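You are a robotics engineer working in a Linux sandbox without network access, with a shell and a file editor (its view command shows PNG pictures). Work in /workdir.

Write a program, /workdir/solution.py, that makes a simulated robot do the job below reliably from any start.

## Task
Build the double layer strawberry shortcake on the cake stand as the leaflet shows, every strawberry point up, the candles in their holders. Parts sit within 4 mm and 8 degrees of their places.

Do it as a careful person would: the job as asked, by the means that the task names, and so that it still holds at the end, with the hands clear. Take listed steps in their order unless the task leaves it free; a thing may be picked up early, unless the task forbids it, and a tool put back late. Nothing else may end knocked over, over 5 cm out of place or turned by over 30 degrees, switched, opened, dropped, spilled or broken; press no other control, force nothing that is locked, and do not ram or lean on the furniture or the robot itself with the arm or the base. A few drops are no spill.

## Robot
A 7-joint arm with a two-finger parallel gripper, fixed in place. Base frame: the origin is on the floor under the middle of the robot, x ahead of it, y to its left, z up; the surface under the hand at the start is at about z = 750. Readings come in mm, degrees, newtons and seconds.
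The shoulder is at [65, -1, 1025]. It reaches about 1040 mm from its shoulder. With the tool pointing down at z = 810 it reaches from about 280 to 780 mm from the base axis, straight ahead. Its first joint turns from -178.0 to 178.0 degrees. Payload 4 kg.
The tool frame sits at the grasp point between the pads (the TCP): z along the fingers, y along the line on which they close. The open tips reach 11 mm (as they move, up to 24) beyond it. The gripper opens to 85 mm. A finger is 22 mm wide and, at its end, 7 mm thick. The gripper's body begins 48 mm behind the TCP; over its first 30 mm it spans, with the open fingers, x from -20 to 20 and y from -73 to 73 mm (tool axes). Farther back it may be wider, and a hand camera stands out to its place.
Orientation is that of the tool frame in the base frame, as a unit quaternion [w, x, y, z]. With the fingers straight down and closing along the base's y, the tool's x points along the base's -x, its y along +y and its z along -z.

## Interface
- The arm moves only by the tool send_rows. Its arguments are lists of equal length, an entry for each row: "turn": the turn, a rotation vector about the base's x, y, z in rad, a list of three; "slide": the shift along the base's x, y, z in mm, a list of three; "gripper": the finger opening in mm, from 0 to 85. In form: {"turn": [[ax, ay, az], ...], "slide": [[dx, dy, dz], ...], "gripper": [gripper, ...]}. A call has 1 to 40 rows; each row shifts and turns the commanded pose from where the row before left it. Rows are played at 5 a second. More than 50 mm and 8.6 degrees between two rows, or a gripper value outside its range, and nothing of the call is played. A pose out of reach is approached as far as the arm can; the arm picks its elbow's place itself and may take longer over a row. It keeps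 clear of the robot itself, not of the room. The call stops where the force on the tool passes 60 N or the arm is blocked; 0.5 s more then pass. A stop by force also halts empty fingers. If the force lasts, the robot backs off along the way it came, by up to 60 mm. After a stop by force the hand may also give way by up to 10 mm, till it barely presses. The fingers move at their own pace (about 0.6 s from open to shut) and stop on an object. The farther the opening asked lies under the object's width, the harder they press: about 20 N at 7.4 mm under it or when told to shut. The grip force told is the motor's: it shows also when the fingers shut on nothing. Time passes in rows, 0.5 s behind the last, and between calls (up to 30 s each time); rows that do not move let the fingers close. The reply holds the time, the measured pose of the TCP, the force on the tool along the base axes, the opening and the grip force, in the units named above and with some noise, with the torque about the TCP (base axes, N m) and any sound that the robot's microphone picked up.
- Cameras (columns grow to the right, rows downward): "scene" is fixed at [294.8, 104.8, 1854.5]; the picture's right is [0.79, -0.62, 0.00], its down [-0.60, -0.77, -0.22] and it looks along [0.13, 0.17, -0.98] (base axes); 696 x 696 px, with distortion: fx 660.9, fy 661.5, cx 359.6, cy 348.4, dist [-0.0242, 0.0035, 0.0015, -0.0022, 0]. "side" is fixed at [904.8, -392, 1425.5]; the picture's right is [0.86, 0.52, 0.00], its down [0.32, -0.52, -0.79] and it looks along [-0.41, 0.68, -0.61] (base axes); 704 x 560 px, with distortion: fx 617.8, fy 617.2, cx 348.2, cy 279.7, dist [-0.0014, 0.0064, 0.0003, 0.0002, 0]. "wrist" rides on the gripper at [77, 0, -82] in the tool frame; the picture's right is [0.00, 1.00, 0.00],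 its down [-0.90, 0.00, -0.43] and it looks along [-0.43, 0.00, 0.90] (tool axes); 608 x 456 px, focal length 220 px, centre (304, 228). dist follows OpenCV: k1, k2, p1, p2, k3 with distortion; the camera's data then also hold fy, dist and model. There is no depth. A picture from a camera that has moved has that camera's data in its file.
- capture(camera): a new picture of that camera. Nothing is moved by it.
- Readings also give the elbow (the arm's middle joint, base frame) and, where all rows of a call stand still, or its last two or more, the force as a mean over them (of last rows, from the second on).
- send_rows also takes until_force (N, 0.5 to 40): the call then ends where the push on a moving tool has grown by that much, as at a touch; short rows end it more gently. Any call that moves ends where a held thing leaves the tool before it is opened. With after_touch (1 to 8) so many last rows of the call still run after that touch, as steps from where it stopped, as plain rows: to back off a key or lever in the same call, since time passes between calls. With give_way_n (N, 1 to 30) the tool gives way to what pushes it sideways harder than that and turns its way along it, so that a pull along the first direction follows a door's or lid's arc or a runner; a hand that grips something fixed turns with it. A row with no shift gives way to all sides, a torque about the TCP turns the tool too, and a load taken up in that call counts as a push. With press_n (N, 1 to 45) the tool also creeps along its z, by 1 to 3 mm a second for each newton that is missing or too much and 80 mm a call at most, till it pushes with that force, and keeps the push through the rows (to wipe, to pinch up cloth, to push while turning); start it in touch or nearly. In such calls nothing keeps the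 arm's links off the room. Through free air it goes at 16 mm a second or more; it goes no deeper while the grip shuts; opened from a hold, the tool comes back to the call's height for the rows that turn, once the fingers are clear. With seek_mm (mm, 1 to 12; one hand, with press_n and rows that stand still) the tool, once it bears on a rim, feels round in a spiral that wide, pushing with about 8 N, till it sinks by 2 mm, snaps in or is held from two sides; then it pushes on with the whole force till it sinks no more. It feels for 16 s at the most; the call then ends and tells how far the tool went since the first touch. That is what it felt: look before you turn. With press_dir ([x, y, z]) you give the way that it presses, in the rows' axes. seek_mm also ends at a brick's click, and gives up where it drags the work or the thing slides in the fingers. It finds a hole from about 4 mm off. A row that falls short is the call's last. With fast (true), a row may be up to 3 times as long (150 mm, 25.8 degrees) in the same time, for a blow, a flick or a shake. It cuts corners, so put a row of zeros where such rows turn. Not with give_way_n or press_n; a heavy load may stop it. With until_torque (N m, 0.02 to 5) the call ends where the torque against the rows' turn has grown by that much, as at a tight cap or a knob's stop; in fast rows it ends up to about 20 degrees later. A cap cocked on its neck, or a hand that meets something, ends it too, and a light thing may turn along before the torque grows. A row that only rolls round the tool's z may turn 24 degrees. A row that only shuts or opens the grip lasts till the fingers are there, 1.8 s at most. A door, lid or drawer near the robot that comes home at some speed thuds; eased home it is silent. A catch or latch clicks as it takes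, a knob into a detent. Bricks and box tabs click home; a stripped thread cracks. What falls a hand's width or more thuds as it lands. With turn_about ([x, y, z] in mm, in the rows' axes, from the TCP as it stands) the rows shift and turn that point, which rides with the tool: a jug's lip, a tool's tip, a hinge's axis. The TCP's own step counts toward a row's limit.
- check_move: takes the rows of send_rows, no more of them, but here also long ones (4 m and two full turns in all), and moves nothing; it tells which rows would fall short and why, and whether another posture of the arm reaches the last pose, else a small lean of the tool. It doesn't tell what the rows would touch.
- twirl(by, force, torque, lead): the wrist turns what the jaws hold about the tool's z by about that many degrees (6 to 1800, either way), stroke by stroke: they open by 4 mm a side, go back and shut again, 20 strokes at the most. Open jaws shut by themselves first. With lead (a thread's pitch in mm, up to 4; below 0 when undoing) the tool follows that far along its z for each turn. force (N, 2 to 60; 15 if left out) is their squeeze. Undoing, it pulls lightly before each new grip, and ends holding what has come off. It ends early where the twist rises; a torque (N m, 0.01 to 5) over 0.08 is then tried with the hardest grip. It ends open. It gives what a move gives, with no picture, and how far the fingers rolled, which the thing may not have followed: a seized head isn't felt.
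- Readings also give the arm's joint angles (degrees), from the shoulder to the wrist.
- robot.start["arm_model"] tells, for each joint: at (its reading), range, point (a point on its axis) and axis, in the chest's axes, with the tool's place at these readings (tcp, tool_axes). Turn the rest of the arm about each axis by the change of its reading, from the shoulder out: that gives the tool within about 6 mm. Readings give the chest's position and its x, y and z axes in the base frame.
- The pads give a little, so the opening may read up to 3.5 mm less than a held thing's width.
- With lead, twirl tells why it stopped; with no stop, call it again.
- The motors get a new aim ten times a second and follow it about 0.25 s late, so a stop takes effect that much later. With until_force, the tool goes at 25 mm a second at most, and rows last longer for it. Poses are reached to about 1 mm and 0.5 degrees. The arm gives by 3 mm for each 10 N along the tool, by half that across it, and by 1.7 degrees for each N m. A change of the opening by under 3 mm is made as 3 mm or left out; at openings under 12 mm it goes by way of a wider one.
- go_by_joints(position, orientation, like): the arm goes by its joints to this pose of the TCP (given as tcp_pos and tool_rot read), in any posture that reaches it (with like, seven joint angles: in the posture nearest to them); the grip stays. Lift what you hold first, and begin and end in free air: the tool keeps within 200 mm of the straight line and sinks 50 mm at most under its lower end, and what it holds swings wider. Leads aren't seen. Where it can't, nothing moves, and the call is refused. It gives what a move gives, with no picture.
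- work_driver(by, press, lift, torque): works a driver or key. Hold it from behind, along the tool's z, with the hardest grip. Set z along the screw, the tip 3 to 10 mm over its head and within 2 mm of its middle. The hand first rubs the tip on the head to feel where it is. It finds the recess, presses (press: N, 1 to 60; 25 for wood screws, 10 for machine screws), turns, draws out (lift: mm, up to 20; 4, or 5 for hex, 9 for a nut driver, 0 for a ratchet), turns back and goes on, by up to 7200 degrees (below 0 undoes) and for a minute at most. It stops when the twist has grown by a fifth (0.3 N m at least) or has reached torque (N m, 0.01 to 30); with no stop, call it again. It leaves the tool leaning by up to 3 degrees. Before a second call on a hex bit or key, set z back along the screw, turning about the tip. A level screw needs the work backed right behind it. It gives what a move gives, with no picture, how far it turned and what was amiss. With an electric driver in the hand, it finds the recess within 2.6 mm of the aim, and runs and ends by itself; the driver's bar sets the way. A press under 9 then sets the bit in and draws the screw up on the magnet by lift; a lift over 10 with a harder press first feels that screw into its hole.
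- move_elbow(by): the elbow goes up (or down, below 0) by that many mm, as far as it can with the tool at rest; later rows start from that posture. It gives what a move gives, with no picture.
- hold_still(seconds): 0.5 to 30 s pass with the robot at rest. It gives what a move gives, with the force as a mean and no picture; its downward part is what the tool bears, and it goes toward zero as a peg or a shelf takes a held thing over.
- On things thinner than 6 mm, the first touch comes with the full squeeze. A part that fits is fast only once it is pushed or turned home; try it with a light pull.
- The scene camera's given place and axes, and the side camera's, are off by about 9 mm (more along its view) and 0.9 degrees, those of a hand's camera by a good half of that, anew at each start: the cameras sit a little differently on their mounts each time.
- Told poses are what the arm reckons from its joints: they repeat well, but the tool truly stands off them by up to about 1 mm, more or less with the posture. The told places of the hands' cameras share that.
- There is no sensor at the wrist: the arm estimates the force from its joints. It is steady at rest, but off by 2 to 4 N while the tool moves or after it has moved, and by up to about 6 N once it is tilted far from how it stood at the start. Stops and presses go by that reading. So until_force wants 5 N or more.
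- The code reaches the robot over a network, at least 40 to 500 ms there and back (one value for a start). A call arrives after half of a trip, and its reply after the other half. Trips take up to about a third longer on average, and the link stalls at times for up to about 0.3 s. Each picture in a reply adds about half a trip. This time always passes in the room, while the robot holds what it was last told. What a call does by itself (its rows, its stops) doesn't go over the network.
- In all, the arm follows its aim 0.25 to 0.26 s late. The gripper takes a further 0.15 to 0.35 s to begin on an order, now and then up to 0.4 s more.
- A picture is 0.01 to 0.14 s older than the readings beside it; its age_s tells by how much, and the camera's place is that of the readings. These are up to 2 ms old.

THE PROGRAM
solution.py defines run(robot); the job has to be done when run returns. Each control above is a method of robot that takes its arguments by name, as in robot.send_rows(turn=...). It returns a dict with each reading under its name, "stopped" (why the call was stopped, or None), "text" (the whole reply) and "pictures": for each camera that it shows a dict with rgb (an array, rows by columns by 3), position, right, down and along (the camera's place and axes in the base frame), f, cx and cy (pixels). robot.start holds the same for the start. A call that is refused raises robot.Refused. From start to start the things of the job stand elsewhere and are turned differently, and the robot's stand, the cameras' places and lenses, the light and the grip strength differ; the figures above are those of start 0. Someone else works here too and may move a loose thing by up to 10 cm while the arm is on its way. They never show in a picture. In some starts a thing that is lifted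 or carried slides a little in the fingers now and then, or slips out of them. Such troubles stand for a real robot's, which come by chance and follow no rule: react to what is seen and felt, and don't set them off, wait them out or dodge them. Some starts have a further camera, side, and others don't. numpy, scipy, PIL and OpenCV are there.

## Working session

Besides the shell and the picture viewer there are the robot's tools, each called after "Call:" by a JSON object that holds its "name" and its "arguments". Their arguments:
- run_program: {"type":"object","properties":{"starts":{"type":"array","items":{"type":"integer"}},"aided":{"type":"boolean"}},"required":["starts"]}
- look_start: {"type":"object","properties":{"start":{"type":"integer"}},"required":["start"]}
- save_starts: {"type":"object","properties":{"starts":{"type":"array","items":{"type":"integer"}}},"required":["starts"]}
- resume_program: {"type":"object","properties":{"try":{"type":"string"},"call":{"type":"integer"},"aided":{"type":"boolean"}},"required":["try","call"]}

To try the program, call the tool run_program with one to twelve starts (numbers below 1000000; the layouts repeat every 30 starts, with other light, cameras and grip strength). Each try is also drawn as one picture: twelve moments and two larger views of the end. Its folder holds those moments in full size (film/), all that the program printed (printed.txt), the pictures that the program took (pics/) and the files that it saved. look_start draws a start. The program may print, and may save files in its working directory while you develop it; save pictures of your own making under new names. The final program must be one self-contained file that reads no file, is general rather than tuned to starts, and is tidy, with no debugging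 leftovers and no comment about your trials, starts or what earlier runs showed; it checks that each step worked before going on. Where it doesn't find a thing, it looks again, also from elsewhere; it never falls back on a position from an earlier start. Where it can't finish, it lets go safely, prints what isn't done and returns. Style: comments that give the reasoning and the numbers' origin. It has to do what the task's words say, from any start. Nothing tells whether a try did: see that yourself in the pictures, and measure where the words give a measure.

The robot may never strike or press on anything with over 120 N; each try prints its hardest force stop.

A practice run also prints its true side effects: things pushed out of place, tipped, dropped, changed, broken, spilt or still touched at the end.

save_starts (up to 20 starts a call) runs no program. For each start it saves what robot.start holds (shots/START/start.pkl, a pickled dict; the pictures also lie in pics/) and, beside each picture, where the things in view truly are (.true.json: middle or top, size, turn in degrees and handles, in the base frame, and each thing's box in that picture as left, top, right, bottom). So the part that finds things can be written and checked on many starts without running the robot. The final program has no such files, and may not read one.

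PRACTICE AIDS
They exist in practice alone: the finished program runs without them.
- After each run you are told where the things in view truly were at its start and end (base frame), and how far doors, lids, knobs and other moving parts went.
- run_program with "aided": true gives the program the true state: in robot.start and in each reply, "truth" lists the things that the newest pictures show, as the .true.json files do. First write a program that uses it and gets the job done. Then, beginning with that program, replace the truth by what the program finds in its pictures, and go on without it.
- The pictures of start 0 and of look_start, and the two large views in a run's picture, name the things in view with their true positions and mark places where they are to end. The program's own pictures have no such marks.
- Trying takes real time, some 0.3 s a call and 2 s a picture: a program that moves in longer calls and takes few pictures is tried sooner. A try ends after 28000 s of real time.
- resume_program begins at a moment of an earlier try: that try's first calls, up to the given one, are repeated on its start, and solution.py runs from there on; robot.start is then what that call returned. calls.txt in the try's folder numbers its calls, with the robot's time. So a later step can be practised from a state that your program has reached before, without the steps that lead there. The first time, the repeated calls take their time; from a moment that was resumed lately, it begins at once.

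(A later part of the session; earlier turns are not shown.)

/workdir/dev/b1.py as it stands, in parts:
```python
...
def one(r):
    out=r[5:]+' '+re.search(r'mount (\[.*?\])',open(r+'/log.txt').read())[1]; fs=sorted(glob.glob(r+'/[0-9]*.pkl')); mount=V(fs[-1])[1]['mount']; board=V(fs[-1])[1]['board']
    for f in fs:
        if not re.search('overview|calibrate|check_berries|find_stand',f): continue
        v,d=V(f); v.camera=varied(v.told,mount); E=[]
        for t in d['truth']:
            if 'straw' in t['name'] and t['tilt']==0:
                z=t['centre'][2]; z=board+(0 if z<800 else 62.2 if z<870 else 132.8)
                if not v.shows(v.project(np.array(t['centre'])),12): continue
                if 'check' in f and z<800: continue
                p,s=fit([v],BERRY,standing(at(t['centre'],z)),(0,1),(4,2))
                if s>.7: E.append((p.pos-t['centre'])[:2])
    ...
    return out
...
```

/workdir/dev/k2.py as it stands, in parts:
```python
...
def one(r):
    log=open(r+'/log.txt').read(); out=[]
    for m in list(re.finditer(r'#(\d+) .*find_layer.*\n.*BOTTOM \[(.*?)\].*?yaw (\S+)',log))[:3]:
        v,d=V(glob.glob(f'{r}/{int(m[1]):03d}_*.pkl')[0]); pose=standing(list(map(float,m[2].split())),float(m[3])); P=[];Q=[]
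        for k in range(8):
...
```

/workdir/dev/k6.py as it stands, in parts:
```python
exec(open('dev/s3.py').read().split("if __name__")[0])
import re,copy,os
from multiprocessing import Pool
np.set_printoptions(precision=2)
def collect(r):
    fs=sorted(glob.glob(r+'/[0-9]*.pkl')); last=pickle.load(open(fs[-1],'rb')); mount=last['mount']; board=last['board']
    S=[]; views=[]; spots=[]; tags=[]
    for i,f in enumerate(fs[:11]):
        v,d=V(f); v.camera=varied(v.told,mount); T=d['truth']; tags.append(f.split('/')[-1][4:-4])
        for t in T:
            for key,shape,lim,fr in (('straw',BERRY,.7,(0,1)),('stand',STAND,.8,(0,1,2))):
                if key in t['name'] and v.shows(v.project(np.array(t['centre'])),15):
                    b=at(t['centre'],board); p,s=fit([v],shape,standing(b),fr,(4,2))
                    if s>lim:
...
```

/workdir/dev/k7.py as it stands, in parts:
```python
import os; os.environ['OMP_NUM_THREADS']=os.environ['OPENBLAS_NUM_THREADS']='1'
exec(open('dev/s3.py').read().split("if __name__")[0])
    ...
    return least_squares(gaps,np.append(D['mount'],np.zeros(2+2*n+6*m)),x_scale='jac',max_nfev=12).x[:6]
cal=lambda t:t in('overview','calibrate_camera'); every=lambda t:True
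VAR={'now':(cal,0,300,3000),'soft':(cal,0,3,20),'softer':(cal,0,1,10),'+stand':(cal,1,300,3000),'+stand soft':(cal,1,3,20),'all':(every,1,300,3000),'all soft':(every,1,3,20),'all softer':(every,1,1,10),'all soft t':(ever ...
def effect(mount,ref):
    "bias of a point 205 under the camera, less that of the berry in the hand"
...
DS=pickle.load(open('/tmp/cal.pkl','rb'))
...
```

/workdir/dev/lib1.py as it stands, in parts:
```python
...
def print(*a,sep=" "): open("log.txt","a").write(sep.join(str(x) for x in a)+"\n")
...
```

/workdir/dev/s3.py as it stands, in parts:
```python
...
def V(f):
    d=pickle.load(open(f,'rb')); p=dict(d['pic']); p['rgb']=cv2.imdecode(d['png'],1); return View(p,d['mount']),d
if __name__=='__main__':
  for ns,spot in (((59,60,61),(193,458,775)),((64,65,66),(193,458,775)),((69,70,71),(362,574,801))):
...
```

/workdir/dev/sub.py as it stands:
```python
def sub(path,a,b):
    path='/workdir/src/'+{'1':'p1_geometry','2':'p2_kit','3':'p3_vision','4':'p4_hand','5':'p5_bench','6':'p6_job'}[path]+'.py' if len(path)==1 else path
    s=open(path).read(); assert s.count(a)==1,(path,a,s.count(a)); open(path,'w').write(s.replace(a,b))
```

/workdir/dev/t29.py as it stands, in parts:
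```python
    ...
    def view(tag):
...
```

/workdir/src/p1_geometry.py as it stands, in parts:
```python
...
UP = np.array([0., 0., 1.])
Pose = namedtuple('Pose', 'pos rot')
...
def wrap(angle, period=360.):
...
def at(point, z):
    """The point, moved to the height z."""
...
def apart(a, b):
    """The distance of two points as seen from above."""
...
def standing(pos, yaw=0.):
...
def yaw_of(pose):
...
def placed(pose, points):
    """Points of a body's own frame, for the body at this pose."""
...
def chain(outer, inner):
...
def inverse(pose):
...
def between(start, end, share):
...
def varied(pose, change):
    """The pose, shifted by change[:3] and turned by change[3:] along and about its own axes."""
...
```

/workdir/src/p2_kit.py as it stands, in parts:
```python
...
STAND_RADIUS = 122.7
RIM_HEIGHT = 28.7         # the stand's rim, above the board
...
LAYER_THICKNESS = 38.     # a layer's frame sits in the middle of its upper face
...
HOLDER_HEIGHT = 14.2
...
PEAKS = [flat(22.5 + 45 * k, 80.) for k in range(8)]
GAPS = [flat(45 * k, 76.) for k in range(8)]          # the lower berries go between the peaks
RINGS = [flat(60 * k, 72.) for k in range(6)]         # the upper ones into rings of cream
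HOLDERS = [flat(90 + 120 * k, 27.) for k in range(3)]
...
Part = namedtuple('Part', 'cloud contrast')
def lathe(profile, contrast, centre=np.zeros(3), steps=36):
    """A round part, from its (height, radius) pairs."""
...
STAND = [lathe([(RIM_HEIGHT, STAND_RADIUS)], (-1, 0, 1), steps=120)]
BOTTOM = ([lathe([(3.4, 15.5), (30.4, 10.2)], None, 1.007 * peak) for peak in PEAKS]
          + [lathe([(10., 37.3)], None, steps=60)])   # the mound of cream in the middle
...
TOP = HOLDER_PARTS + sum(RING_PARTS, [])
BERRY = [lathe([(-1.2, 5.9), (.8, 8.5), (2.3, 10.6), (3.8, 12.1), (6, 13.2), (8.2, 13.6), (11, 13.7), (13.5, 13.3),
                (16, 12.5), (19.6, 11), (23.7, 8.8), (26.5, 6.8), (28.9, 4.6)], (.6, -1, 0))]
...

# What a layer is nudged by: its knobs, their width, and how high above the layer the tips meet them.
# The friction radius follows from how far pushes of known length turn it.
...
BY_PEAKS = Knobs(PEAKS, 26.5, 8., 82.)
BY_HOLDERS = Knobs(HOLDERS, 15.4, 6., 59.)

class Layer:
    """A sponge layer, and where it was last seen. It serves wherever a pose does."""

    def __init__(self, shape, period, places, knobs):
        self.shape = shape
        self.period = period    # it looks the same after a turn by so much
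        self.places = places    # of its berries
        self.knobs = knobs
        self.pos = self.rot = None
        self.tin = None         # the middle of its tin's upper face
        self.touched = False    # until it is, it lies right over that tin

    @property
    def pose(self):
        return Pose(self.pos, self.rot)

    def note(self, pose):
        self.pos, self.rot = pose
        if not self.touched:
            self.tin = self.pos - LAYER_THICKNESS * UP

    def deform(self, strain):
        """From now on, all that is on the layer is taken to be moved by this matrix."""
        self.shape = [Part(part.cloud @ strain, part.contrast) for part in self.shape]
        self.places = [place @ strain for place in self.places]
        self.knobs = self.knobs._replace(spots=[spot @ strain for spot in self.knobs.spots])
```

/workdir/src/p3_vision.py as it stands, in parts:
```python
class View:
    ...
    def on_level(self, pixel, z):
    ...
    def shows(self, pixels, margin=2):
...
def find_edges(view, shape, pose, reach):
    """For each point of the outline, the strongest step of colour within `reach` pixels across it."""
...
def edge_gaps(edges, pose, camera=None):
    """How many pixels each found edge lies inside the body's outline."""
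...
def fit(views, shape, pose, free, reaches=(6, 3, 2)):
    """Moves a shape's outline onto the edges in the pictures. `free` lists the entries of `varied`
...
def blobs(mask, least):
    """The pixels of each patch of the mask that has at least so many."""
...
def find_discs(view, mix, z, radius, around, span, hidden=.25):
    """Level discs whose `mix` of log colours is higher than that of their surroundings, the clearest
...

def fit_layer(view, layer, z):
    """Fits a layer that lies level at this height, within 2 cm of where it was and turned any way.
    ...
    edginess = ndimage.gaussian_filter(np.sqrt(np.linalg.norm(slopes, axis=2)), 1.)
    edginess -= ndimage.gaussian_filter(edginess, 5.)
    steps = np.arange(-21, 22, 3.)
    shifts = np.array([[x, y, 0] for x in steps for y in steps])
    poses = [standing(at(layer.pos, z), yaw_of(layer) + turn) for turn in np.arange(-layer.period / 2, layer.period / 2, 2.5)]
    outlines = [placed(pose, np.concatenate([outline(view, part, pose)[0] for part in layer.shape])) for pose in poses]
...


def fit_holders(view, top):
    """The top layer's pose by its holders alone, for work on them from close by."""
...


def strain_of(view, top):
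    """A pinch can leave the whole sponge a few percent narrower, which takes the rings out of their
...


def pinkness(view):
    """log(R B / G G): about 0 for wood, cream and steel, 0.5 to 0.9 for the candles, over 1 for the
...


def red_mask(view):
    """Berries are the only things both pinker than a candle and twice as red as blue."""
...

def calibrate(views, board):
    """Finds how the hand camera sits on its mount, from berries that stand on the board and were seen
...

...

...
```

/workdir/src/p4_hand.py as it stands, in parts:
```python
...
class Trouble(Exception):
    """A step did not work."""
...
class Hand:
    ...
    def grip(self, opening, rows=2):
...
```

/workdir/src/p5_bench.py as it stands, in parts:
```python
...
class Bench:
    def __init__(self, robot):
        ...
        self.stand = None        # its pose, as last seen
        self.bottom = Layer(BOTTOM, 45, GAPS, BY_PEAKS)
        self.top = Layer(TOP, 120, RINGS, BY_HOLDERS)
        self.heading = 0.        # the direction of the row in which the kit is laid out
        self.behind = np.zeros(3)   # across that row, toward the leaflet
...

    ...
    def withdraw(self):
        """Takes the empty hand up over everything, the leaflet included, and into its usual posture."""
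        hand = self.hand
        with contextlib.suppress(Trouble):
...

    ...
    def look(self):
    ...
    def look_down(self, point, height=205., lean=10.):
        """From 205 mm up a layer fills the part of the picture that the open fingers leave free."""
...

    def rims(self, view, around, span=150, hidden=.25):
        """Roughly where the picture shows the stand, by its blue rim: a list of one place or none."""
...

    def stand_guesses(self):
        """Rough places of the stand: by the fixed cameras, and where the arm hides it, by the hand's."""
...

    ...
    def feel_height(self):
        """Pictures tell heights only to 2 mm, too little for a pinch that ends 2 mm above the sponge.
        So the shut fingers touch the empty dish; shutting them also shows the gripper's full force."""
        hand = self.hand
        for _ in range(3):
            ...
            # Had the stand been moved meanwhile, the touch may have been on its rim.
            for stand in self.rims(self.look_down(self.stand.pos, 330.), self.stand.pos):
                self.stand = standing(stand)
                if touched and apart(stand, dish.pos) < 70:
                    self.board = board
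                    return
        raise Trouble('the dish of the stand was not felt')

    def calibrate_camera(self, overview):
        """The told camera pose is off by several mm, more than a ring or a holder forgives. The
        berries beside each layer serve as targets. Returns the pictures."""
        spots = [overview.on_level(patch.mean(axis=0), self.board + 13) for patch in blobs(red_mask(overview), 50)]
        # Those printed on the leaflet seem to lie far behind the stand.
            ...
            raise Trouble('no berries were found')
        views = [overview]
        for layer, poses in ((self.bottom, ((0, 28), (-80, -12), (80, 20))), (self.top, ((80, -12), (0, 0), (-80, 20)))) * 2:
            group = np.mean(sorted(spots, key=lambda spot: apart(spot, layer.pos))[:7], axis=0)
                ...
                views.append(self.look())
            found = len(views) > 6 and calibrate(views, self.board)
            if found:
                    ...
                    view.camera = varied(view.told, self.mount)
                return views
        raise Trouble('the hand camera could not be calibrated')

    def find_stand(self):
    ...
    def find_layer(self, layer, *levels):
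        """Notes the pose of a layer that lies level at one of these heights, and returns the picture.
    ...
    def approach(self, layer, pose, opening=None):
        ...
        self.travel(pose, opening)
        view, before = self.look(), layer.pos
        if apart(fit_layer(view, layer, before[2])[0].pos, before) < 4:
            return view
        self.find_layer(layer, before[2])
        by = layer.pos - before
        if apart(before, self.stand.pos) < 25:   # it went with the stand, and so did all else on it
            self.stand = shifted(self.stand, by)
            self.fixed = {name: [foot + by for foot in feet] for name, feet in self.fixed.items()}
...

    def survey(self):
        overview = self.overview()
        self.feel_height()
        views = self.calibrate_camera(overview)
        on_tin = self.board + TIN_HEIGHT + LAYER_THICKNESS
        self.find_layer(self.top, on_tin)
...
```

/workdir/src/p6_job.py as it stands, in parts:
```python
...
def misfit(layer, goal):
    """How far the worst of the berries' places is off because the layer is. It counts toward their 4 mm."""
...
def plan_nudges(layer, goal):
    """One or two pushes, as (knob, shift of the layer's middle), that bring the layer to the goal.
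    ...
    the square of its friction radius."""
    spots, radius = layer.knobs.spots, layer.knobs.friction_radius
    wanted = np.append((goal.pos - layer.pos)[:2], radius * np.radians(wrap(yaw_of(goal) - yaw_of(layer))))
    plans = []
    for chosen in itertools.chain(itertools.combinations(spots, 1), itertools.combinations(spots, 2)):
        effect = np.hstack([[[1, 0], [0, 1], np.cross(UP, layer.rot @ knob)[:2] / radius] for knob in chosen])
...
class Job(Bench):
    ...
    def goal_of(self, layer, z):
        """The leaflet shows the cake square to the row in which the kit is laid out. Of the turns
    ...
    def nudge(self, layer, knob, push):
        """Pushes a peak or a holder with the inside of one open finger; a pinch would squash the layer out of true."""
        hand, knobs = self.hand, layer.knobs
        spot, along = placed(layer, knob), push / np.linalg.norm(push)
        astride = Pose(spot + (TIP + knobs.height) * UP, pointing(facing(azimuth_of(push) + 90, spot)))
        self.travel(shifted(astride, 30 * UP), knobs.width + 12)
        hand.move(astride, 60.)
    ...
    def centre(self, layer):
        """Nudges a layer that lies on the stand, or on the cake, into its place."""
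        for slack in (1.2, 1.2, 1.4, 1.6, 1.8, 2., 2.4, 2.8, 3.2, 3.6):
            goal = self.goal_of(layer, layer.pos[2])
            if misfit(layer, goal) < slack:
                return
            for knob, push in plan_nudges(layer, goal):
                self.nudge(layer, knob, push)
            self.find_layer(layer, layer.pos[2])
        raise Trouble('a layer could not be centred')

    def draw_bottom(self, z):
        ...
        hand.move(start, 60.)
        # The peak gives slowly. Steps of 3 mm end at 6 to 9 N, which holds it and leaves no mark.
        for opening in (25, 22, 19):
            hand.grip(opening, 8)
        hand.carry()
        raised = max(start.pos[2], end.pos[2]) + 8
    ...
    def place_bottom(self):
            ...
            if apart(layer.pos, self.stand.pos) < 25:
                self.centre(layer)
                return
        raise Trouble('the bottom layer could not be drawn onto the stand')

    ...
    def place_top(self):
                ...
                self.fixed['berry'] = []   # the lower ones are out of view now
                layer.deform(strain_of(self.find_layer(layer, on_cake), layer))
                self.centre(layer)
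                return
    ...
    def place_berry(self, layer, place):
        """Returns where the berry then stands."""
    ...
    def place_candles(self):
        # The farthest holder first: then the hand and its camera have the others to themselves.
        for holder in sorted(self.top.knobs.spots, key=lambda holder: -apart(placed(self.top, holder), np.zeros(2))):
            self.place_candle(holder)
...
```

```bash
cd /workdir; python - <<'E'
s=open('dev/k6.py').read()
s=s.replace("for i,f in enumerate(fs[:11]):","for i,f in enumerate(fs[:11]+[f for f in fs if 'pick_berry' in f][0:14:3]):").replace("if key in t['name'] and","if key in t['name'] and t['centre'][2]<780 and (i<11 or key=='straw') and")
open('dev/k6.py','w').write(s)
s=open('dev/k7.py').read()
a=s.index("cal=lambda"); b=s.index("def effect")
s=s[:a]+'''cal=lambda t:t in('overview','calibrate_camera'); every=lambda t:True; feel=lambda t:cal(t) or t=='feel_height'; sv=lambda t:t!='pick_berry'; pk=lambda t:feel(t) or t=='pick_berry'
VAR={'+feel':(feel,0,300,3000),'+feel+st':(feel,1,300,3000),'survey':(sv,0,300,3000),'survey+st':(sv,1,300,3000),'sv+st soft':(sv,1,3,20),'+pick':(pk,0,300,3000),'all':(every,0,300,3000)}
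'''+s[b:]
s+='''
import re
for D,row in zip(DS,R):
    r=D['r']; e=[]
    for f in sorted(glob.glob(r+'/*place_berry.pkl')):
        pass
    print(r[5:],row[:,2])
'''
s=s.replace('Pool(8)','Pool(2)')
open('dev/k7.py','w').write(s)
E
python dev/k6.py runs/065* runs/066*; time python dev/k7.py
```

```text
ran          mean [ 0.02 -0.06  0.03 -0.05] rms [0.1  0.12 0.42 0.12] max [0.27 0.29 0.9  0.28]
+feel        mean [ 0.01 -0.06  0.05 -0.05] rms [0.1  0.12 0.34 0.12] max [0.21 0.28 0.77 0.29]
+feel+st     mean [ 0.02 -0.06 -0.04 -0.06] rms [0.12 0.11 0.17 0.1 ] max [0.33 0.23 0.4  0.21]
survey       mean [ 0.01 -0.06  0.08 -0.04] rms [0.1  0.12 0.24 0.1 ] max [0.22 0.28 0.58 0.28]
survey+st    mean [ 0.01 -0.06 -0.01 -0.05] rms [0.12 0.11 0.2  0.09] max [0.34 0.25 0.48 0.22]
sv+st soft   mean [ 0.05 -0.05 -0.05 -0.04] rms [0.14 0.11 0.2  0.08] max [0.42 0.24 0.46 0.2 ]
+pick        mean [ 0.01 -0.05  0.1  -0.04] rms [0.1  0.1  0.17 0.1 ] max [0.28 0.24 0.4  0.23]
all          mean [ 0.01 -0.05  0.1  -0.04] rms [0.09 0.1  0.16 0.09] max [0.25 0.25 0.39 0.24]
065_start31 [ 0.54  0.41 -0.11  0.39 -0.1  -0.25  0.4   0.38]
065_start34 [-0.02  0.02  0.14  0.03  0.13  0.07  0.11  0.09]
065_start35 [ 0.88  0.77  0.31  0.58  0.03 -0.18  0.32  0.33]
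065_start36 [ 0.22  0.19 -0.19 -0.   -0.29 -0.24  0.15  0.12]
065_start37 [ 0.26  0.21 -0.09  0.11 -0.11 -0.19  0.08  0.07]
065_start38 [-0.9  -0.54 -0.22 -0.29 -0.08 -0.04 -0.15 -0.15]
065_start39 [ 0.38  0.23 -0.07  0.17 -0.14 -0.06  0.14  0.14]
065_start41 [-0.39 -0.43 -0.21 -0.32 -0.09 -0.03 -0.1  -0.07]
065_start42 [-0.23 -0.08  0.13  0.09  0.31  0.26  0.11  0.09]
065_start44 [-0.52 -0.42 -0.13 -0.13 -0.01 -0.07  0.   -0.01]
065_start45 [-0.84 -0.68 -0.08 -0.39  0.24  0.26 -0.07 -0.06]
065_start47 [ 0.04  0.05  0.07  0.11  0.18  0.02 -0.03  0.  ]
066_start30 [ 0.09 -0.01 -0.28 -0.01 -0.3  -0.25  0.13  0.13]
066_start32 [ 0.29  0.34 -0.07  0.26 -0.09 -0.12  0.2   0.22]
066_start33 [-0.54 -0.32  0.3  -0.06  0.48  0.46  0.15  0.11]
066_start36 [-0.06 -0.04 -0.4  -0.1  -0.39 -0.4   0.03  0.04]
066_start40 [ 0.09  0.1  -0.1   0.13 -0.08 -0.14  0.1   0.13]
066_start43 [ 0.37  0.29  0.02  0.26 -0.   -0.16  0.15  0.15]
066_start46 [ 0.37  0.27 -0.11  0.14 -0.2  -0.28  0.12  0.11]
066_start48 [-0.12 -0.17 -0.14 -0.07 -0.01  0.    0.1   0.09]
066_start49 [ 0.19  0.34 -0.01  0.38  0.19 -0.02 -0.08 -0.06]
066_start65 [ 0.44  0.4   0.06  0.4   0.03 -0.04  0.39  0.39]
066_start71 [0.25 0.21 0.06 0.12 0.02 0.01 0.07 0.05]
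066_start75 [-0.02  0.02  0.11  0.03  0.12  0.11  0.    0.02]
real	1m20.445s
user	2m36.125s
sys	0m1.326s
```

```bash
cd /workdir; python dev/score.py runs/065* runs/066* | cut -c1-200
```

```text
065_start31 bot (array([0., 0.]), 0.0) top (array([-1., -1.]), 0.0, 0) str ['31.6'] nudges 5 raise 0 stop 1
    before 2.1 0.0 0.4 1.0 0.4 1.0 0.4 1.0 | after 1.5 0.0 1.3 1.4 0.4 0.0 0.4 0.0 | upper - 2.3 0.8 0.9 0.6 1.4
065_start34 bot (array([1., 0.]), 0.0) top (array([-1.,  0.]), 0.0, 0) str ['16.1'] nudges 3 raise 0 stop 2
    before 0.4 1.0 0.4 1.0 0.8 1.0 0.8 1.4 | after 0.4 1.0 0.4 1.0 0.8 1.0 0.8 1.4 | upper - 0.8 0.8 0.1 0.6 0.7
065_start35 bot (array([-1., -1.]), 0.0) top (array([-2., -2.]), 0.0, 0) str ['20.4'] nudges 5 raise 0 stop 3
    before 2.1 2.8 1.9 2.2 2.9 2.2 1.8 2.2 | after 2.1 2.8 2.8 2.2 2.9 2.2 1.3 2.2 | upper - 3.7 3.0 3.1 2.0 2.4
065_start36 bot (array([0., 0.]), 0.0) top (array([ 1., -4.]), 0.0, 0) str ['21.6'] nudges 8 raise 13 stop 8
    before 1.5 1.0 1.0 0.0 1.5 1.0 0.8 1.4 | after 1.5 1.4 1.0 1.0 1.8 0.0 0.8 1.4 | upper - 3.1 5.6/6 5.3/18 6.4 2.5
065_start37 bot (array([0., 0.]), 0.0) top (array([-2., -1.]), 0.0, 0) str ['17.3'] nudges 6 raise 0 stop 1
    before 1.8 1.4 1.0 1.0 1.0 0.0 1.5 1.0 | after 1.8 1.4 1.0 1.0 1.0 1.0 1.5 1.0 | upper - 3.0 1.7 2.3 1.5 1.4
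065_start38 bot (array([1., 1.]), 0.0) top (array([1., 1.]), 0.0, 0) str ['23.3'] nudges 6 raise 0 stop 1
    before 0.8 1.4 1.5 2.2 1.5 1.0 1.9 2.0 | after 0.8 1.4 1.5 2.2 1.5 2.0 1.9 2.0 | upper - 2.0 1.4 2.2 1.7 1.7/2
065_start39 bot (array([0., 1.]), 0.0) top (array([-1.,  0.]), 0.0, 0) str ['23.2'] nudges 5 raise 0 stop 1
    before 0.4 0.0 0.4 1.0 1.3 1.0 0.8 1.0 | after 0.8 0.0 0.4 1.4 1.3 1.0 0.8 1.0 | upper - 2.1 1.7 1.4 0.6 1.5
065_start41 bot (array([ 0., -1.]), 0.0) top (array([ 0., -1.]), 0.0, 0) str ['22.3'] nudges 4 raise 1 stop 3
    before 1.3 1.4 0.8 1.4 1.9 1.0 1.5 1.4 | after 0.4 1.0 0.8 1.4 1.9 0.0 2.1 1.0 | upper - 1.7 1.6 2.1 1.5 0.6
065_start42 bot (array([1., 1.]), -1.0) top (array([-1.,  0.]), 0.0, 0) str ['18.9'] nudges 4 raise 1 stop 3
    before 1.0 1.0 1.3 1.4 1.5 1.4 1.0 1.0 | after 1.0 1.0 1.3 1.4 1.5 1.4 1.9 1.0 | upper - 0.7 0.8 0.9 0.6 0.7
065_start44 bot (array([1., 0.]), 0.0) top (array([-1.,  0.]), 0.0, 0) str ['26.3'] nudges 3 raise 0 stop 1
    before 0.4 1.0 1.5 1.0 0.8 0.0 1.5 1.4 | after 0.4 1.0 1.5 1.0 0.8 1.0 0.8 1.4 | upper - 2.1 1.7 1.1 0.8 1.6
065_start45 bot (array([2., 0.]), 0.0) top (array([1., 1.]), 0.0, 0) str ['32.8'] nudges 2 raise 0 stop 1
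    before 2.3 2.0 2.5 2.7 1.8 2.0 2.8 3.5 | after 2.3 2.0 2.5 2.7 2.8 3.0 2.8 3.5 | upper - 1.6 1.2 1.0 1.0 2.2
065_start47 bot (array([1., 0.]), 0.0) top (array([ 0., -1.]), 0.0, 0) str ['18.5'] nudges 5 raise 0 stop 3
    before 0.4 1.4 0.4 0.0 1.0 1.0 1.8 1.4 | after 0.4 1.4 0.4 1.0 1.0 1.0 1.8 1.0 | upper - 0.7 0.7 0.9 1.5 0.8
066_start30 bot (array([1., 1.]), 0.0) top (array([-1.,  1.]), 0.0, 0) str ['34.5'] nudges 4 raise 2 stop 2
    before 0.8 0.0 0.4 1.0 0.8 1.0 0.4 1.0 | after 1.0 1.4 0.4 0.0 1.3 1.0 1.5 0.0 | upper - 2.1 0.7 2.7/1 0.7 2.9/1
066_start32 bot (array([0., 0.]), -1.0) top (array([0., 0.]), -1.0, 0) str ['23.5'] nudges 4 raise 0 stop 1
    before 1.4 1.7 2.1 1.0 0.9 1.2 0.4 1.3 | after 1.4 1.7 2.1 1.0 1.0 0.3 0.7 0.3 | upper - 0.9 1.0 1.3 2.0 1.6
066_start33 bot (array([2., 1.]), 0.0) top (array([2., 1.]), 0.0, 0) str ['22.8'] nudges 5 raise 0 stop 1
    before 2.4 3.2 4.3 4.1 2.8 3.2 3.8 3.0 | after 2.4 3.2 4.3 4.1 3.9 4.1 3.8 3.2 | upper - 2.8 2.4 2.2 2.6 3.1
066_start36 bot (array([1., 1.]), 0.0) top (array([0., 0.]), 0.0, 0) str ['21.7'] nudges 5 raise 0 stop 1
    before 0.8 1.4 1.5 1.4 0.8 1.0 0.8 2.0 | after 0.4 2.2 1.3 1.4 0.8 1.0 1.0 2.0 | upper - 1.5 0.8 1.9 1.5 0.8
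066_start40 bot (array([-1., -1.]), 0.0) top (array([ 219., -183.]), 10.0, 0) str ['32.3'] nudges 8 raise 3 stop 1
    before - - - - - - - - | after - 0.0 0.8 1.0 1.0 0.0 7.7/115 - | upper - - - - - -
066_start43 bot (array([ 0., -1.]), 0.0) top (array([-1., -1.]), 0.0, 0) str ['26.4'] nudges 8 raise 1 stop 1
    before 3.6 2.2 1.9 1.4 2.9 2.2 2.6 2.8 | after 2.1 2.2 1.0 1.4 2.1 1.4 1.8 2.2 | upper - 1.7 1.6 2.1 1.5 2.4
066_start46 bot (array([0., 0.]), 0.0) top (array([0., 1.]), 0.0, 0) str ['23.1'] nudges 5 raise 1 stop 1
    before 1.5 1.4 0.8 0.0 0.4 1.4 0.4 1.4 | after 1.5 1.4 1.5 0.0 0.8 0.0 1.0 1.0 | upper - 0.6 1.5 1.1 0.8 0.7
066_start48 bot (array([0., 0.]), 0.0) top (array([1., 1.]), 0.0, 0) str ['35.1'] nudges 4 raise 0 stop 1
    before 0.8 1.0 0.8 1.0 0.4 1.0 0.4 1.4 | after 0.8 1.4 0.4 0.0 0.4 1.0 0.8 1.4 | upper - 1.4 0.6 2.8 0.8 0.8
066_start49 bot (array([1., 0.]), 1.0) top (array([-1.,  0.]), 1.0, 0) str ['29.2'] nudges 4 raise 1 stop 1
    before 2.9 1.7 1.4 1.3 2.1 2.5 2.1 2.5 | after 2.9 1.7 0.7 1.3 2.1 2.3 2.9 2.5 | upper - 2.4 1.9 2.0 2.6 0.3
066_start65 bot (array([0., 0.]), 0.0) top (array([1., 0.]), 0.0, 0) str ['17.2'] nudges 6 raise 0 stop 1
    before 1.8 1.4 0.8 1.0 1.0 1.0 0.8 0.0 | after 1.8 1.0 0.8 1.0 1.0 0.0 1.8 0.0 | upper - 0.8 1.5 0.9 1.7 0.8
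066_start71 bot (array([1., 0.]), 0.0) top (array([0., 0.]), -1.0, 0) str ['20.2'] nudges 5 raise 0 stop 1
    before 1.5 1.4 1.5 0.0 1.0 1.0 0.4 1.0 | after 1.5 1.4 2.3 1.0 1.0 2.0 0.8 1.0 | upper - 0.8 0.7 0.1 0.8 1.4
066_start75 bot (array([1., 0.]), 0.0) top (array([ 1., -1.]), 0.0, 0) str ['30.4'] nudges 4 raise 0 stop 1
    before 1.0 0.7 0.4 1.2 0.9 0.7 0.7 1.0 | after 0.4 2.0 0.9 1.7 1.0 0.7 1.4 0.3 | upper - 2.7 2.5 2.1 0.6 1.8
```

```bash
cd /workdir; cat > dev/k8.py <<'E'
import os; os.environ['OMP_NUM_THREADS']=os.environ['OPENBLAS_NUM_THREADS']='1'
exec(open('dev/s3.py').read().split("if __name__")[0])
import re,copy
from multiprocessing import Pool
cv2.setNumThreads(1)
src=open('src/p3_vision.py').read(); a=src.index('def fit_layer'); b=src.index('def fit_holders')
exec(src[a:b].replace('def fit_layer','def fit_zero').replace("    steps =","    edginess[ndimage.binary_dilation(red_mask(view),iterations=4)]=0\n    steps ="))
def fit_inp(view,layer,z):
    w=copy.copy(view); m=ndimage.binary_dilation(red_mask(view),iterations=3).astype(np.uint8)
    w.rgb=cv2.inpaint(view.rgb.round().astype(np.uint8),m,2,cv2.INPAINT_TELEA).astype(np.float32); w.log=np.log(w.rgb+10)
    return fit_layer(w,layer,z)
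def one(r):
    log=open(r+'/log.txt').read(); out=[]
    ref=list(re.finditer(r'#(\d+) .*find_layer.*\n.*BOTTOM \[(.*?)\].*?yaw (\S+)',log.split('> fill')[0]))[-1]
    pose=standing(list(map(float,ref[2].split())),float(ref[3]))
    v,d=V(glob.glob(f'{r}/{int(ref[1]):03d}_*.pkl')[0]); P=[];Q=[]
    for k in range(8):
        p,s=fit([v],[BOTTOM[k]],pose,(0,1),(4,2)); P.append(PEAKS[k][:2]); Q.append(((placed(p,PEAKS[k])-pose.pos)@pose.rot)[:2])
    P=np.array(P);Q=np.array(Q); _,(wide,narrow),axes=np.linalg.svd(np.linalg.lstsq(P,Q-Q.mean(0),rcond=None)[0]); ac=at(axes[1],0)
    L=Layer(BOTTOM,45,GAPS,BY_PEAKS); L.touched=True; L.deform(np.eye(3)-max(1-narrow/wide-.005,0)*np.outer(ac,ac)); L.note(pose); L.note(fit_layer(v,L,pose.pos[2])[0])
    M=Layer(BOTTOM,45,GAPS,BY_PEAKS); M.touched=True; M.note(pose)
    for m in re.finditer(r'#(\d+) c\d+ t\d+ (\w+).*\n.*(approach|find_layer) BOTTOM \[(.*?)\].*?yaw (\S+)',log.split('> fill',1)[1].split('> place_top')[0]):
        v,d=V(glob.glob(f'{r}/{int(m[1]):03d}_*.pkl')[0]); row=[]
        for f,l in ((fit_layer,M),(fit_layer,L),(fit_zero,L),(fit_inp,L)):
            p,lead=f(v,l,pose.pos[2]); row.append((apart(p.pos,l.pos),abs(wrap(yaw_of(p)-yaw_of(l),45)),lead))
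        out.append((r[5:],m[1],m[2],np.array(row)))
    return out
with Pool(2) as p: R=sum(p.map(one,sys.argv[1:]),[])
for tag in ('place_berry','check_berries','find_layer'):
    A=np.array([x[3] for x in R if x[2]==tag]); print(tag,len(A))
    for j,n in enumerate(('rigid','deformed','zero','inpaint')): print('  ',n,'off',np.quantile(A[:,j,0],(.5,.9,.98,1)),'>4:',(A[:,j,0]>4).sum(),'yaw>5:',(A[:,j,1]>5).sum(),'lead',np.quantile(A[:,j,2],(0,.1,.5)))
E
time python dev/k8.py runs/065* runs/066*
```

```text
place_berry 192
   rigid off [1.3 2.5 3.4 4.6] >4: 3 yaw>5: 0 lead [4.9 6.2 8.2]
   deformed off [ 1.2  2.1  2.8 20.9] >4: 1 yaw>5: 1 lead [5.1 6.4 8.5]
   zero off [ 1.2  2.2  3.3 28.1] >4: 3 yaw>5: 6 lead [4.2 5.5 7.8]
   inpaint off [ 1.2  2.5  3.8 28.4] >4: 3 yaw>5: 11 lead [4.2 5.5 7.7]
check_berries 23
   rigid off [0.4 0.5 0.7 0.7] >4: 0 yaw>5: 20 lead [ 8.7  9.  10. ]
   deformed off [0.4 0.6 1.  1.1] >4: 0 yaw>5: 20 lead [ 9.2  9.3 10.2]
   zero off [0.2 0.3 0.4 0.5] >4: 0 yaw>5: 0 lead [10.3 10.6 11.9]
   inpaint off [0.2 0.4 0.5 0.5] >4: 0 yaw>5: 0 lead [10.8 11.3 12.5]
find_layer 3
   rigid off [0.4 0.5 0.6 0.6] >4: 0 yaw>5: 1 lead [9.2 9.2 9.3]
   deformed off [0.4 0.4 0.4 0.4] >4: 0 yaw>5: 0 lead [ 9.8 10.  10.8]
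   zero off [0.4 0.4 0.4 0.4] >4: 0 yaw>5: 0 lead [12.2 12.4 13. ]
   inpaint off [0.3 0.5 0.5 0.5] >4: 0 yaw>5: 0 lead [11.6 11.8 12.6]
real	1m5.766s
user	2m8.485s
sys	0m1.657s
```

```bash
cd /workdir; cat > dev/k9.py <<'E'
exec(open('dev/k8.py').read().split("def one")[0])
def one(r):
    log=open(r+'/log.txt').read(); out=[]
    if '> place_top' not in log: return []
    log=log.split('> place_top')[1]
    ref=list(re.finditer(r'#(\d+) .*find_layer.*\n.*TOP \[(.*?)\].*?yaw (\S+)',log.split('> fill')[0]))[-1]
    pose=standing(list(map(float,ref[2].split())),float(ref[3]))
    v,d=V(glob.glob(f'{r}/{int(ref[1]):03d}_*.pkl')[0])
    L=Layer(TOP,120,RINGS,BY_HOLDERS); L.touched=True; L.note(pose); L.deform(strain_of(v,L))
    for m in re.finditer(r'#(\d+) c\d+ t\d+ (\w+).*\n.*(approach|find_layer) TOP \[(.*?)\].*?yaw (\S+)',log.split('> fill',1)[1]):
        v,d=V(glob.glob(f'{r}/{int(m[1]):03d}_*.pkl')[0]); row=[]
        for f,l in ((fit_layer,L),(fit_zero,L)):
            p,lead=f(v,l,pose.pos[2]); row.append((apart(p.pos,l.pos),abs(wrap(yaw_of(p)-yaw_of(l),120)),lead))
        out.append((r[5:],m[1],m[2],np.array(row)))
    return out
with Pool(2) as p: R=sum(p.map(one,sys.argv[1:]),[])
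for tag in set(x[2] for x in R):
    A=np.array([x[3] for x in R if x[2]==tag]); print(tag,len(A))
    for j,n in enumerate(('deformed','zero')): print('  ',n,'off',np.quantile(A[:,j,0],(.5,.9,.98,1)),'>4:',(A[:,j,0]>4).sum(),'yaw>5:',(A[:,j,1]>5).sum(),'lead',np.quantile(A[:,j,2],(0,.1,.5)))
E
time python dev/k9.py runs/065* runs/066*
```

```text
find_layer 1
   deformed off [4.6 4.6 4.6 4.6] >4: 1 yaw>5: 0 lead [11. 11. 11.]
   zero off [4.6 4.6 4.6 4.6] >4: 1 yaw>5: 0 lead [7.6 7.6 7.6]
insert_candle 74
   deformed off [0.5 1.1 1.8 2. ] >4: 0 yaw>5: 0 lead [5.9 7.5 9.6]
   zero off [ 0.5  1.2  5.3 27.1] >4: 4 yaw>5: 4 lead [3.7 5.1 6.3]
check_berries 47
   deformed off [0.5 1.6 2.2 3.3] >4: 0 yaw>5: 0 lead [7.2 8.2 9.2]
   zero off [ 0.7 27.8 30.  32.3] >4: 11 yaw>5: 12 lead [3.7 4.2 5.1]
place_berry 161
   deformed off [0.6 1.2 4.7 5.6] >4: 5 yaw>5: 0 lead [ 6.7  8.4 11.6]
   zero off [0.6 1.2 4.7 5.6] >4: 5 yaw>5: 0 lead [ 4.8  7.7 11.5]
real	2m2.485s
user	3m54.965s
sys	0m7.476s
```

```bash
cd /workdir; cat > /tmp/ed.py <<'E'
exec(open('dev/sub.py').read())
s=open('src/p2_kit.py').read()
a=s.index('BOTTOM = (['); b=s.index('BERRY = [lathe')
s=s[:a]+'''PEAK_PARTS = [[lathe([(3.4, 15.5), (30.4, 10.2)], None, 1.007 * peak)] for peak in PEAKS]
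MOUND = [lathe([(10., 37.3)], None, steps=60)]   # of cream, in the middle of the bottom layer
HOLDER_PARTS = ([lathe([(HOLDER_HEIGHT, 4.3)], (-1, -1, 0), holder) for holder in HOLDERS]
                + [lathe([(0, 7.7), (HOLDER_HEIGHT, 7.7)], (0, 1, -1.2), holder) for holder in HOLDERS])
RING_PARTS = [[lathe([(4.8, 14.4)], (-1, -1, -1), ring), lathe([(5.6, 20.6)], (1, 1, 1), ring)] for ring in RINGS]
'''+s[b:]
a=s.index('# What a layer is nudged by')
s=s[:a]+'''
class Layer:
    """A sponge layer, and where it was last seen. It serves wherever a pose does."""

    pos = rot = None
    tin = None         # the middle of its tin's upper face
    touched = False    # until it is, it lies right over that tin

    @property
    def pose(self):
        return Pose(self.pos, self.rot)

    def note(self, pose):
        self.pos, self.rot = pose
        if not self.touched:
            self.tin = self.pos - LAYER_THICKNESS * UP

    def deform(self, strain):
        """From now on, all that is on the layer is taken to be moved by this matrix."""
        self.shape = [Part(part.cloud @ strain, part.contrast) for part in type(self).shape]
        self.knobs = [knob @ strain for knob in type(self).knobs]


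class BottomLayer(Layer):
    shape = sum(PEAK_PARTS, []) + MOUND
    marks = list(zip(PEAKS, PEAK_PARTS))   # these show how far it is squashed
    period = 45                            # it looks the same after a turn by so much
    places = GAPS                          # of its berries
    # What it is nudged by: the knobs, their width, and how high above the layer the tips meet them.
    knobs, knob_width, knob_height = PEAKS, 26.5, 8.
    friction_radius = 82.                  # from how far pushes of known length turn it


class TopLayer(Layer):
    shape = HOLDER_PARTS + sum(RING_PARTS, [])
    marks = list(zip(RINGS, RING_PARTS))
    period = 120
    places = RINGS
    knobs, knob_width, knob_height = HOLDERS, 15.4, 6.
    friction_radius = 59.

    def deform(self, strain):
        """Its berries have to go where the rings went."""
        super().deform(strain)
        self.places = [ring @ strain for ring in RINGS]


'''
open('src/p2_kit.py','w').write(s)

sub('3','''    edginess -= ndimage.gaussian_filter(edginess, 5.)
''','''    edginess -= ndimage.gaussian_filter(edginess, 5.)
    if isinstance(layer, BottomLayer):   # its berries would pass for peaks
        edginess[ndimage.binary_dilation(red_mask(view), iterations=4)] = 0
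''')
s=open('src/p3_vision.py').read()
a=s.index('def strain_of'); b=s.index('def pinkness')
s=s[:a]+'''def strain_of(view, layer):
    """A pinch can leave the whole sponge a few percent narrower, which takes its marks out of their
    circle. Returns that as a matrix. Up to 0.7 % is what a layer that was never touched seems to have."""
    spots = np.array([spot[:2] for spot, _ in layer.marks])
    seen = np.array([placed(chain(inverse(layer), fit([view], parts, layer.pose, (0, 1))[0]), spot)[:2] for spot, parts in layer.marks])
    _, (wide, narrow), axes = np.linalg.svd(np.linalg.lstsq(spots, seen, rcond=None)[0])
    across = at(axes[1], 0)
    return np.eye(3) - max(1 - narrow / wide - .007, 0) * np.outer(across, across)


'''+s[b:]
a=s.index('def calibrate')
s=s[:a]+'''def find_rims(view, board, around, span=150, hidden=.25):
    """Roughly where the picture shows the stand, by its blue rim: a list of one place or none."""
    discs = find_discs(view, (-1, 0, 1), board + RIM_HEIGHT, STAND_RADIUS, around, span, hidden)
    # The rim's contrast with the board is about 0.6.
    return [at(centre, board) for contrast, centre in discs[:1] if contrast > .3]


def calibrate(views, stand):
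    """Finds how the hand camera sits on its mount, from berries that stand on the board and were seen
    from many sides, and from the stand's wide rim, which tells distances best. Returns that and the
    berries' places, or None."""
    board = stand.pos[2]
    shapes, spots, sightings = [], [], []
    for view in views:
        targets = [(BERRY, at(view.on_level(patch.mean(axis=0), board + 13), board), (4, 2), .7)
                   for patch in blobs(red_mask(view), 50) if view.shows(patch, 4).all()]
        targets += [(STAND, spot, (10, 4, 2), .8) for spot in find_rims(view, board, stand.pos)]
        for shape, spot, reaches, least in targets:
            pose, share = fit([view], shape, standing(spot), (0, 1, 2), reaches)
            if share > least and abs(pose.pos[2] - board) < 40:
                # The berries stand 7 cm apart, and the uncorrected camera errs by less than 3 cm.
                if all(apart(spot, other) > 30 for other in spots):
                    shapes.append(shape)
                    spots.append(spot)
                k = np.argmin([apart(spot, other) for other in spots])
                sightings.append((k, find_edges(view, shape, pose, 2)))
    if len(sightings) < 2 * len(spots) or len(spots) < 6:
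        return None

    def gaps(x):
        return np.concatenate([edges.weights * edge_gaps(edges, standing(at(x[6 + 2 * k:], board)),
                                                         varied(edges.view.told, x[:6])) for k, edges in sightings])

    x = np.append(np.zeros(6), np.array(spots)[:, :2])
    for loss in ('soft_l1', 'cauchy'):   # the second one lets go of a thing that was moved meanwhile
        x = least_squares(gaps, x, loss=loss, f_scale=.5, x_scale='jac', max_nfev=40).x
    if np.median(abs(gaps(x))) > .5:
        return None
    return x[:6], [at(spot, board) for shape, spot in zip(shapes, x[6:].reshape(-1, 2)) if shape is BERRY]


'''
open('src/p3_vision.py','w').write(s)

sub('5','''        self.bottom = Layer(BOTTOM, 45, GAPS, BY_PEAKS)
        self.top = Layer(TOP, 120, RINGS, BY_HOLDERS)
''','''        self.bottom = BottomLayer()
        self.top = TopLayer()
''')
s=open('src/p5_bench.py').read()
a=s.index('    def rims('); b=s.index('    def stand_guesses')
s=s[:a]+s[b:]
import re
s=re.sub(r'self\.rims\((View\(picture\)|self\.look\(\)|view), ',r'find_rims(\1, self.board, ',s)
open('src/p5_bench.py','w').write(s)
sub('5','''So the shut fingers touch the empty dish; shutting them also shows the gripper's full force."""''','''So the shut fingers touch the empty dish; shutting them also shows the gripper's full force.
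        Returns a picture of the stand."""''')
sub('5','''            for stand in self.rims(self.look_down(self.stand.pos, 330.), self.stand.pos):
                self.stand = standing(stand)
                if touched and apart(stand, dish.pos) < 70:
                    self.board = board
                    return
''','''            view = self.look_down(self.stand.pos, 330.)
            for stand in find_rims(view, self.board, self.stand.pos):
                self.stand = standing(stand)
                if touched and apart(stand, dish.pos) < 70:
                    self.board, self.stand = board, standing(at(stand, board))
                    return view
''')
sub('5','''    def calibrate_camera(self, overview):
        """The told camera pose is off by several mm, more than a ring or a holder forgives. The
        berries beside each layer serve as targets. Returns the pictures."""
''','''    def calibrate_camera(self, views):
        """The told camera pose is off by several mm, more than a ring or a holder forgives. The
        berries beside each layer serve as targets; pictures of them are added to the given ones."""
        overview = views[0]
''')
sub('5','''        views = [overview]
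''','')
sub('5','''found = len(views) > 6 and calibrate(views, self.board)''','''found = layer is self.top and calibrate(views, self.stand)''')
sub('5','''                return views
        raise Trouble('the hand''','''                return
        raise Trouble('the hand''')
sub('5','''        overview = self.overview()
        self.feel_height()
        views = self.calibrate_camera(overview)
''','''        views = [self.overview(), self.feel_height()]
        self.calibrate_camera(views)
''')
sub('5','''        view, before = self.look(), layer.pos
        if apart(fit_layer(view, layer, before[2])[0].pos, before) < 4:
            return view
        self.find_layer(layer, before[2])
        by = layer.pos - before
        if apart(before, self.stand.pos) < 25:   # it went with the stand, and so did all else on it
''','''        view, before = self.look(), layer.pose
        if apart(fit_layer(view, layer, before.pos[2])[0].pos, before.pos) < 4:
            return view
        self.find_layer(layer, before.pos[2])
        by = layer.pos - before.pos
        if apart(before.pos, self.stand.pos) < 25 and np.linalg.norm(by) > 6:   # it went with the stand, and so did all else on it
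''')

sub('6','''    spots, radius = layer.knobs.spots, layer.knobs.friction_radius
''','''    radius = layer.friction_radius
''')
sub('6','itertools.combinations(spots, 1), itertools.combinations(spots, 2)','itertools.combinations(layer.knobs, 1), itertools.combinations(layer.knobs, 2)')
sub('6','hand, knobs = self.hand, layer.knobs','hand = self.hand')
s=open('src/p6_job.py').read()
s=s.replace('knobs.height','layer.knob_height').replace('knobs.width','layer.knob_width').replace('knobs.friction_radius','layer.friction_radius').replace('self.top.knobs.spots','self.top.knobs')
open('src/p6_job.py','w').write(s)
sub('6','''            goal = self.goal_of(layer, layer.pos[2])
            if misfit(layer, goal) < slack:
                return
            for knob, push in plan_nudges(layer, goal):
                self.nudge(layer, knob, push)
            self.find_layer(layer, layer.pos[2])
''','''            view = self.find_layer(layer, layer.pos[2])
            layer.deform(strain_of(view, layer))   # anew each time, as the sponge slowly recovers
            layer.note(fit([view], layer.shape, layer.pose, (0, 1, 5), (3, 2))[0])
            goal = self.goal_of(layer, layer.pos[2])
            if misfit(layer, goal) < slack:
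                return goal
            for knob, push in plan_nudges(layer, goal):
                self.nudge(layer, knob, push)
''')
sub('6','''on the cake, into its place."""''','''on the cake, into its place. Returns that place."""''')
sub('6','''        # The peak gives slowly. Steps of 3 mm end at 6 to 9 N, which holds it and leaves no mark.
        for opening in (25, 22, 19):
            hand.grip(opening, 8)
''','''        # The peak gives slowly, so the grip closes in steps, each over the 3 mm that the gripper needs.
        # They end at about 6.5 N, which holds it and leaves no mark (measured with grippers of 16 to 35 N).
        for wider in (7, 3.5, 0):
            hand.grip(np.interp(self.strength, (16, 28), (19, 20.3)) + wider, 8)
''')
sub('6','''                self.centre(layer)
                return
        raise Trouble('the bottom''','''                # The berries are aimed halfway between their places on the layer and those over the stand.
                middle = chain(inverse(layer), between(self.centre(layer), layer, .5))
                layer.places = [placed(middle, gap) for gap in GAPS]
                return
        raise Trouble('the bottom''')
sub('6','''                layer.deform(strain_of(self.find_layer(layer, on_cake), layer))
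''','')
E
python /tmp/ed.py; grep -n "rims(" src/*.py
```

```text
src/p3_vision.py:242:def find_rims(view, board, around, span=150, hidden=.25):
src/p3_vision.py:258:        targets += [(STAND, spot, (10, 4, 2), .8) for spot in find_rims(view, board, stand.pos)]
src/p5_bench.py:107:            yield from find_rims(View(picture), self.board, np.zeros(3), 900)
src/p5_bench.py:111:            yield from find_rims(self.look(), self.board, np.zeros(3), 900)
src/p5_bench.py:121:            for stand in find_rims(view, self.board, guess):
src/p5_bench.py:149:            for stand in find_rims(view, self.board, self.stand.pos):
src/p5_bench.py:183:            for stand in find_rims(view, self.board, self.stand.pos, hidden=.45):   # a layer may lie across the rim
```

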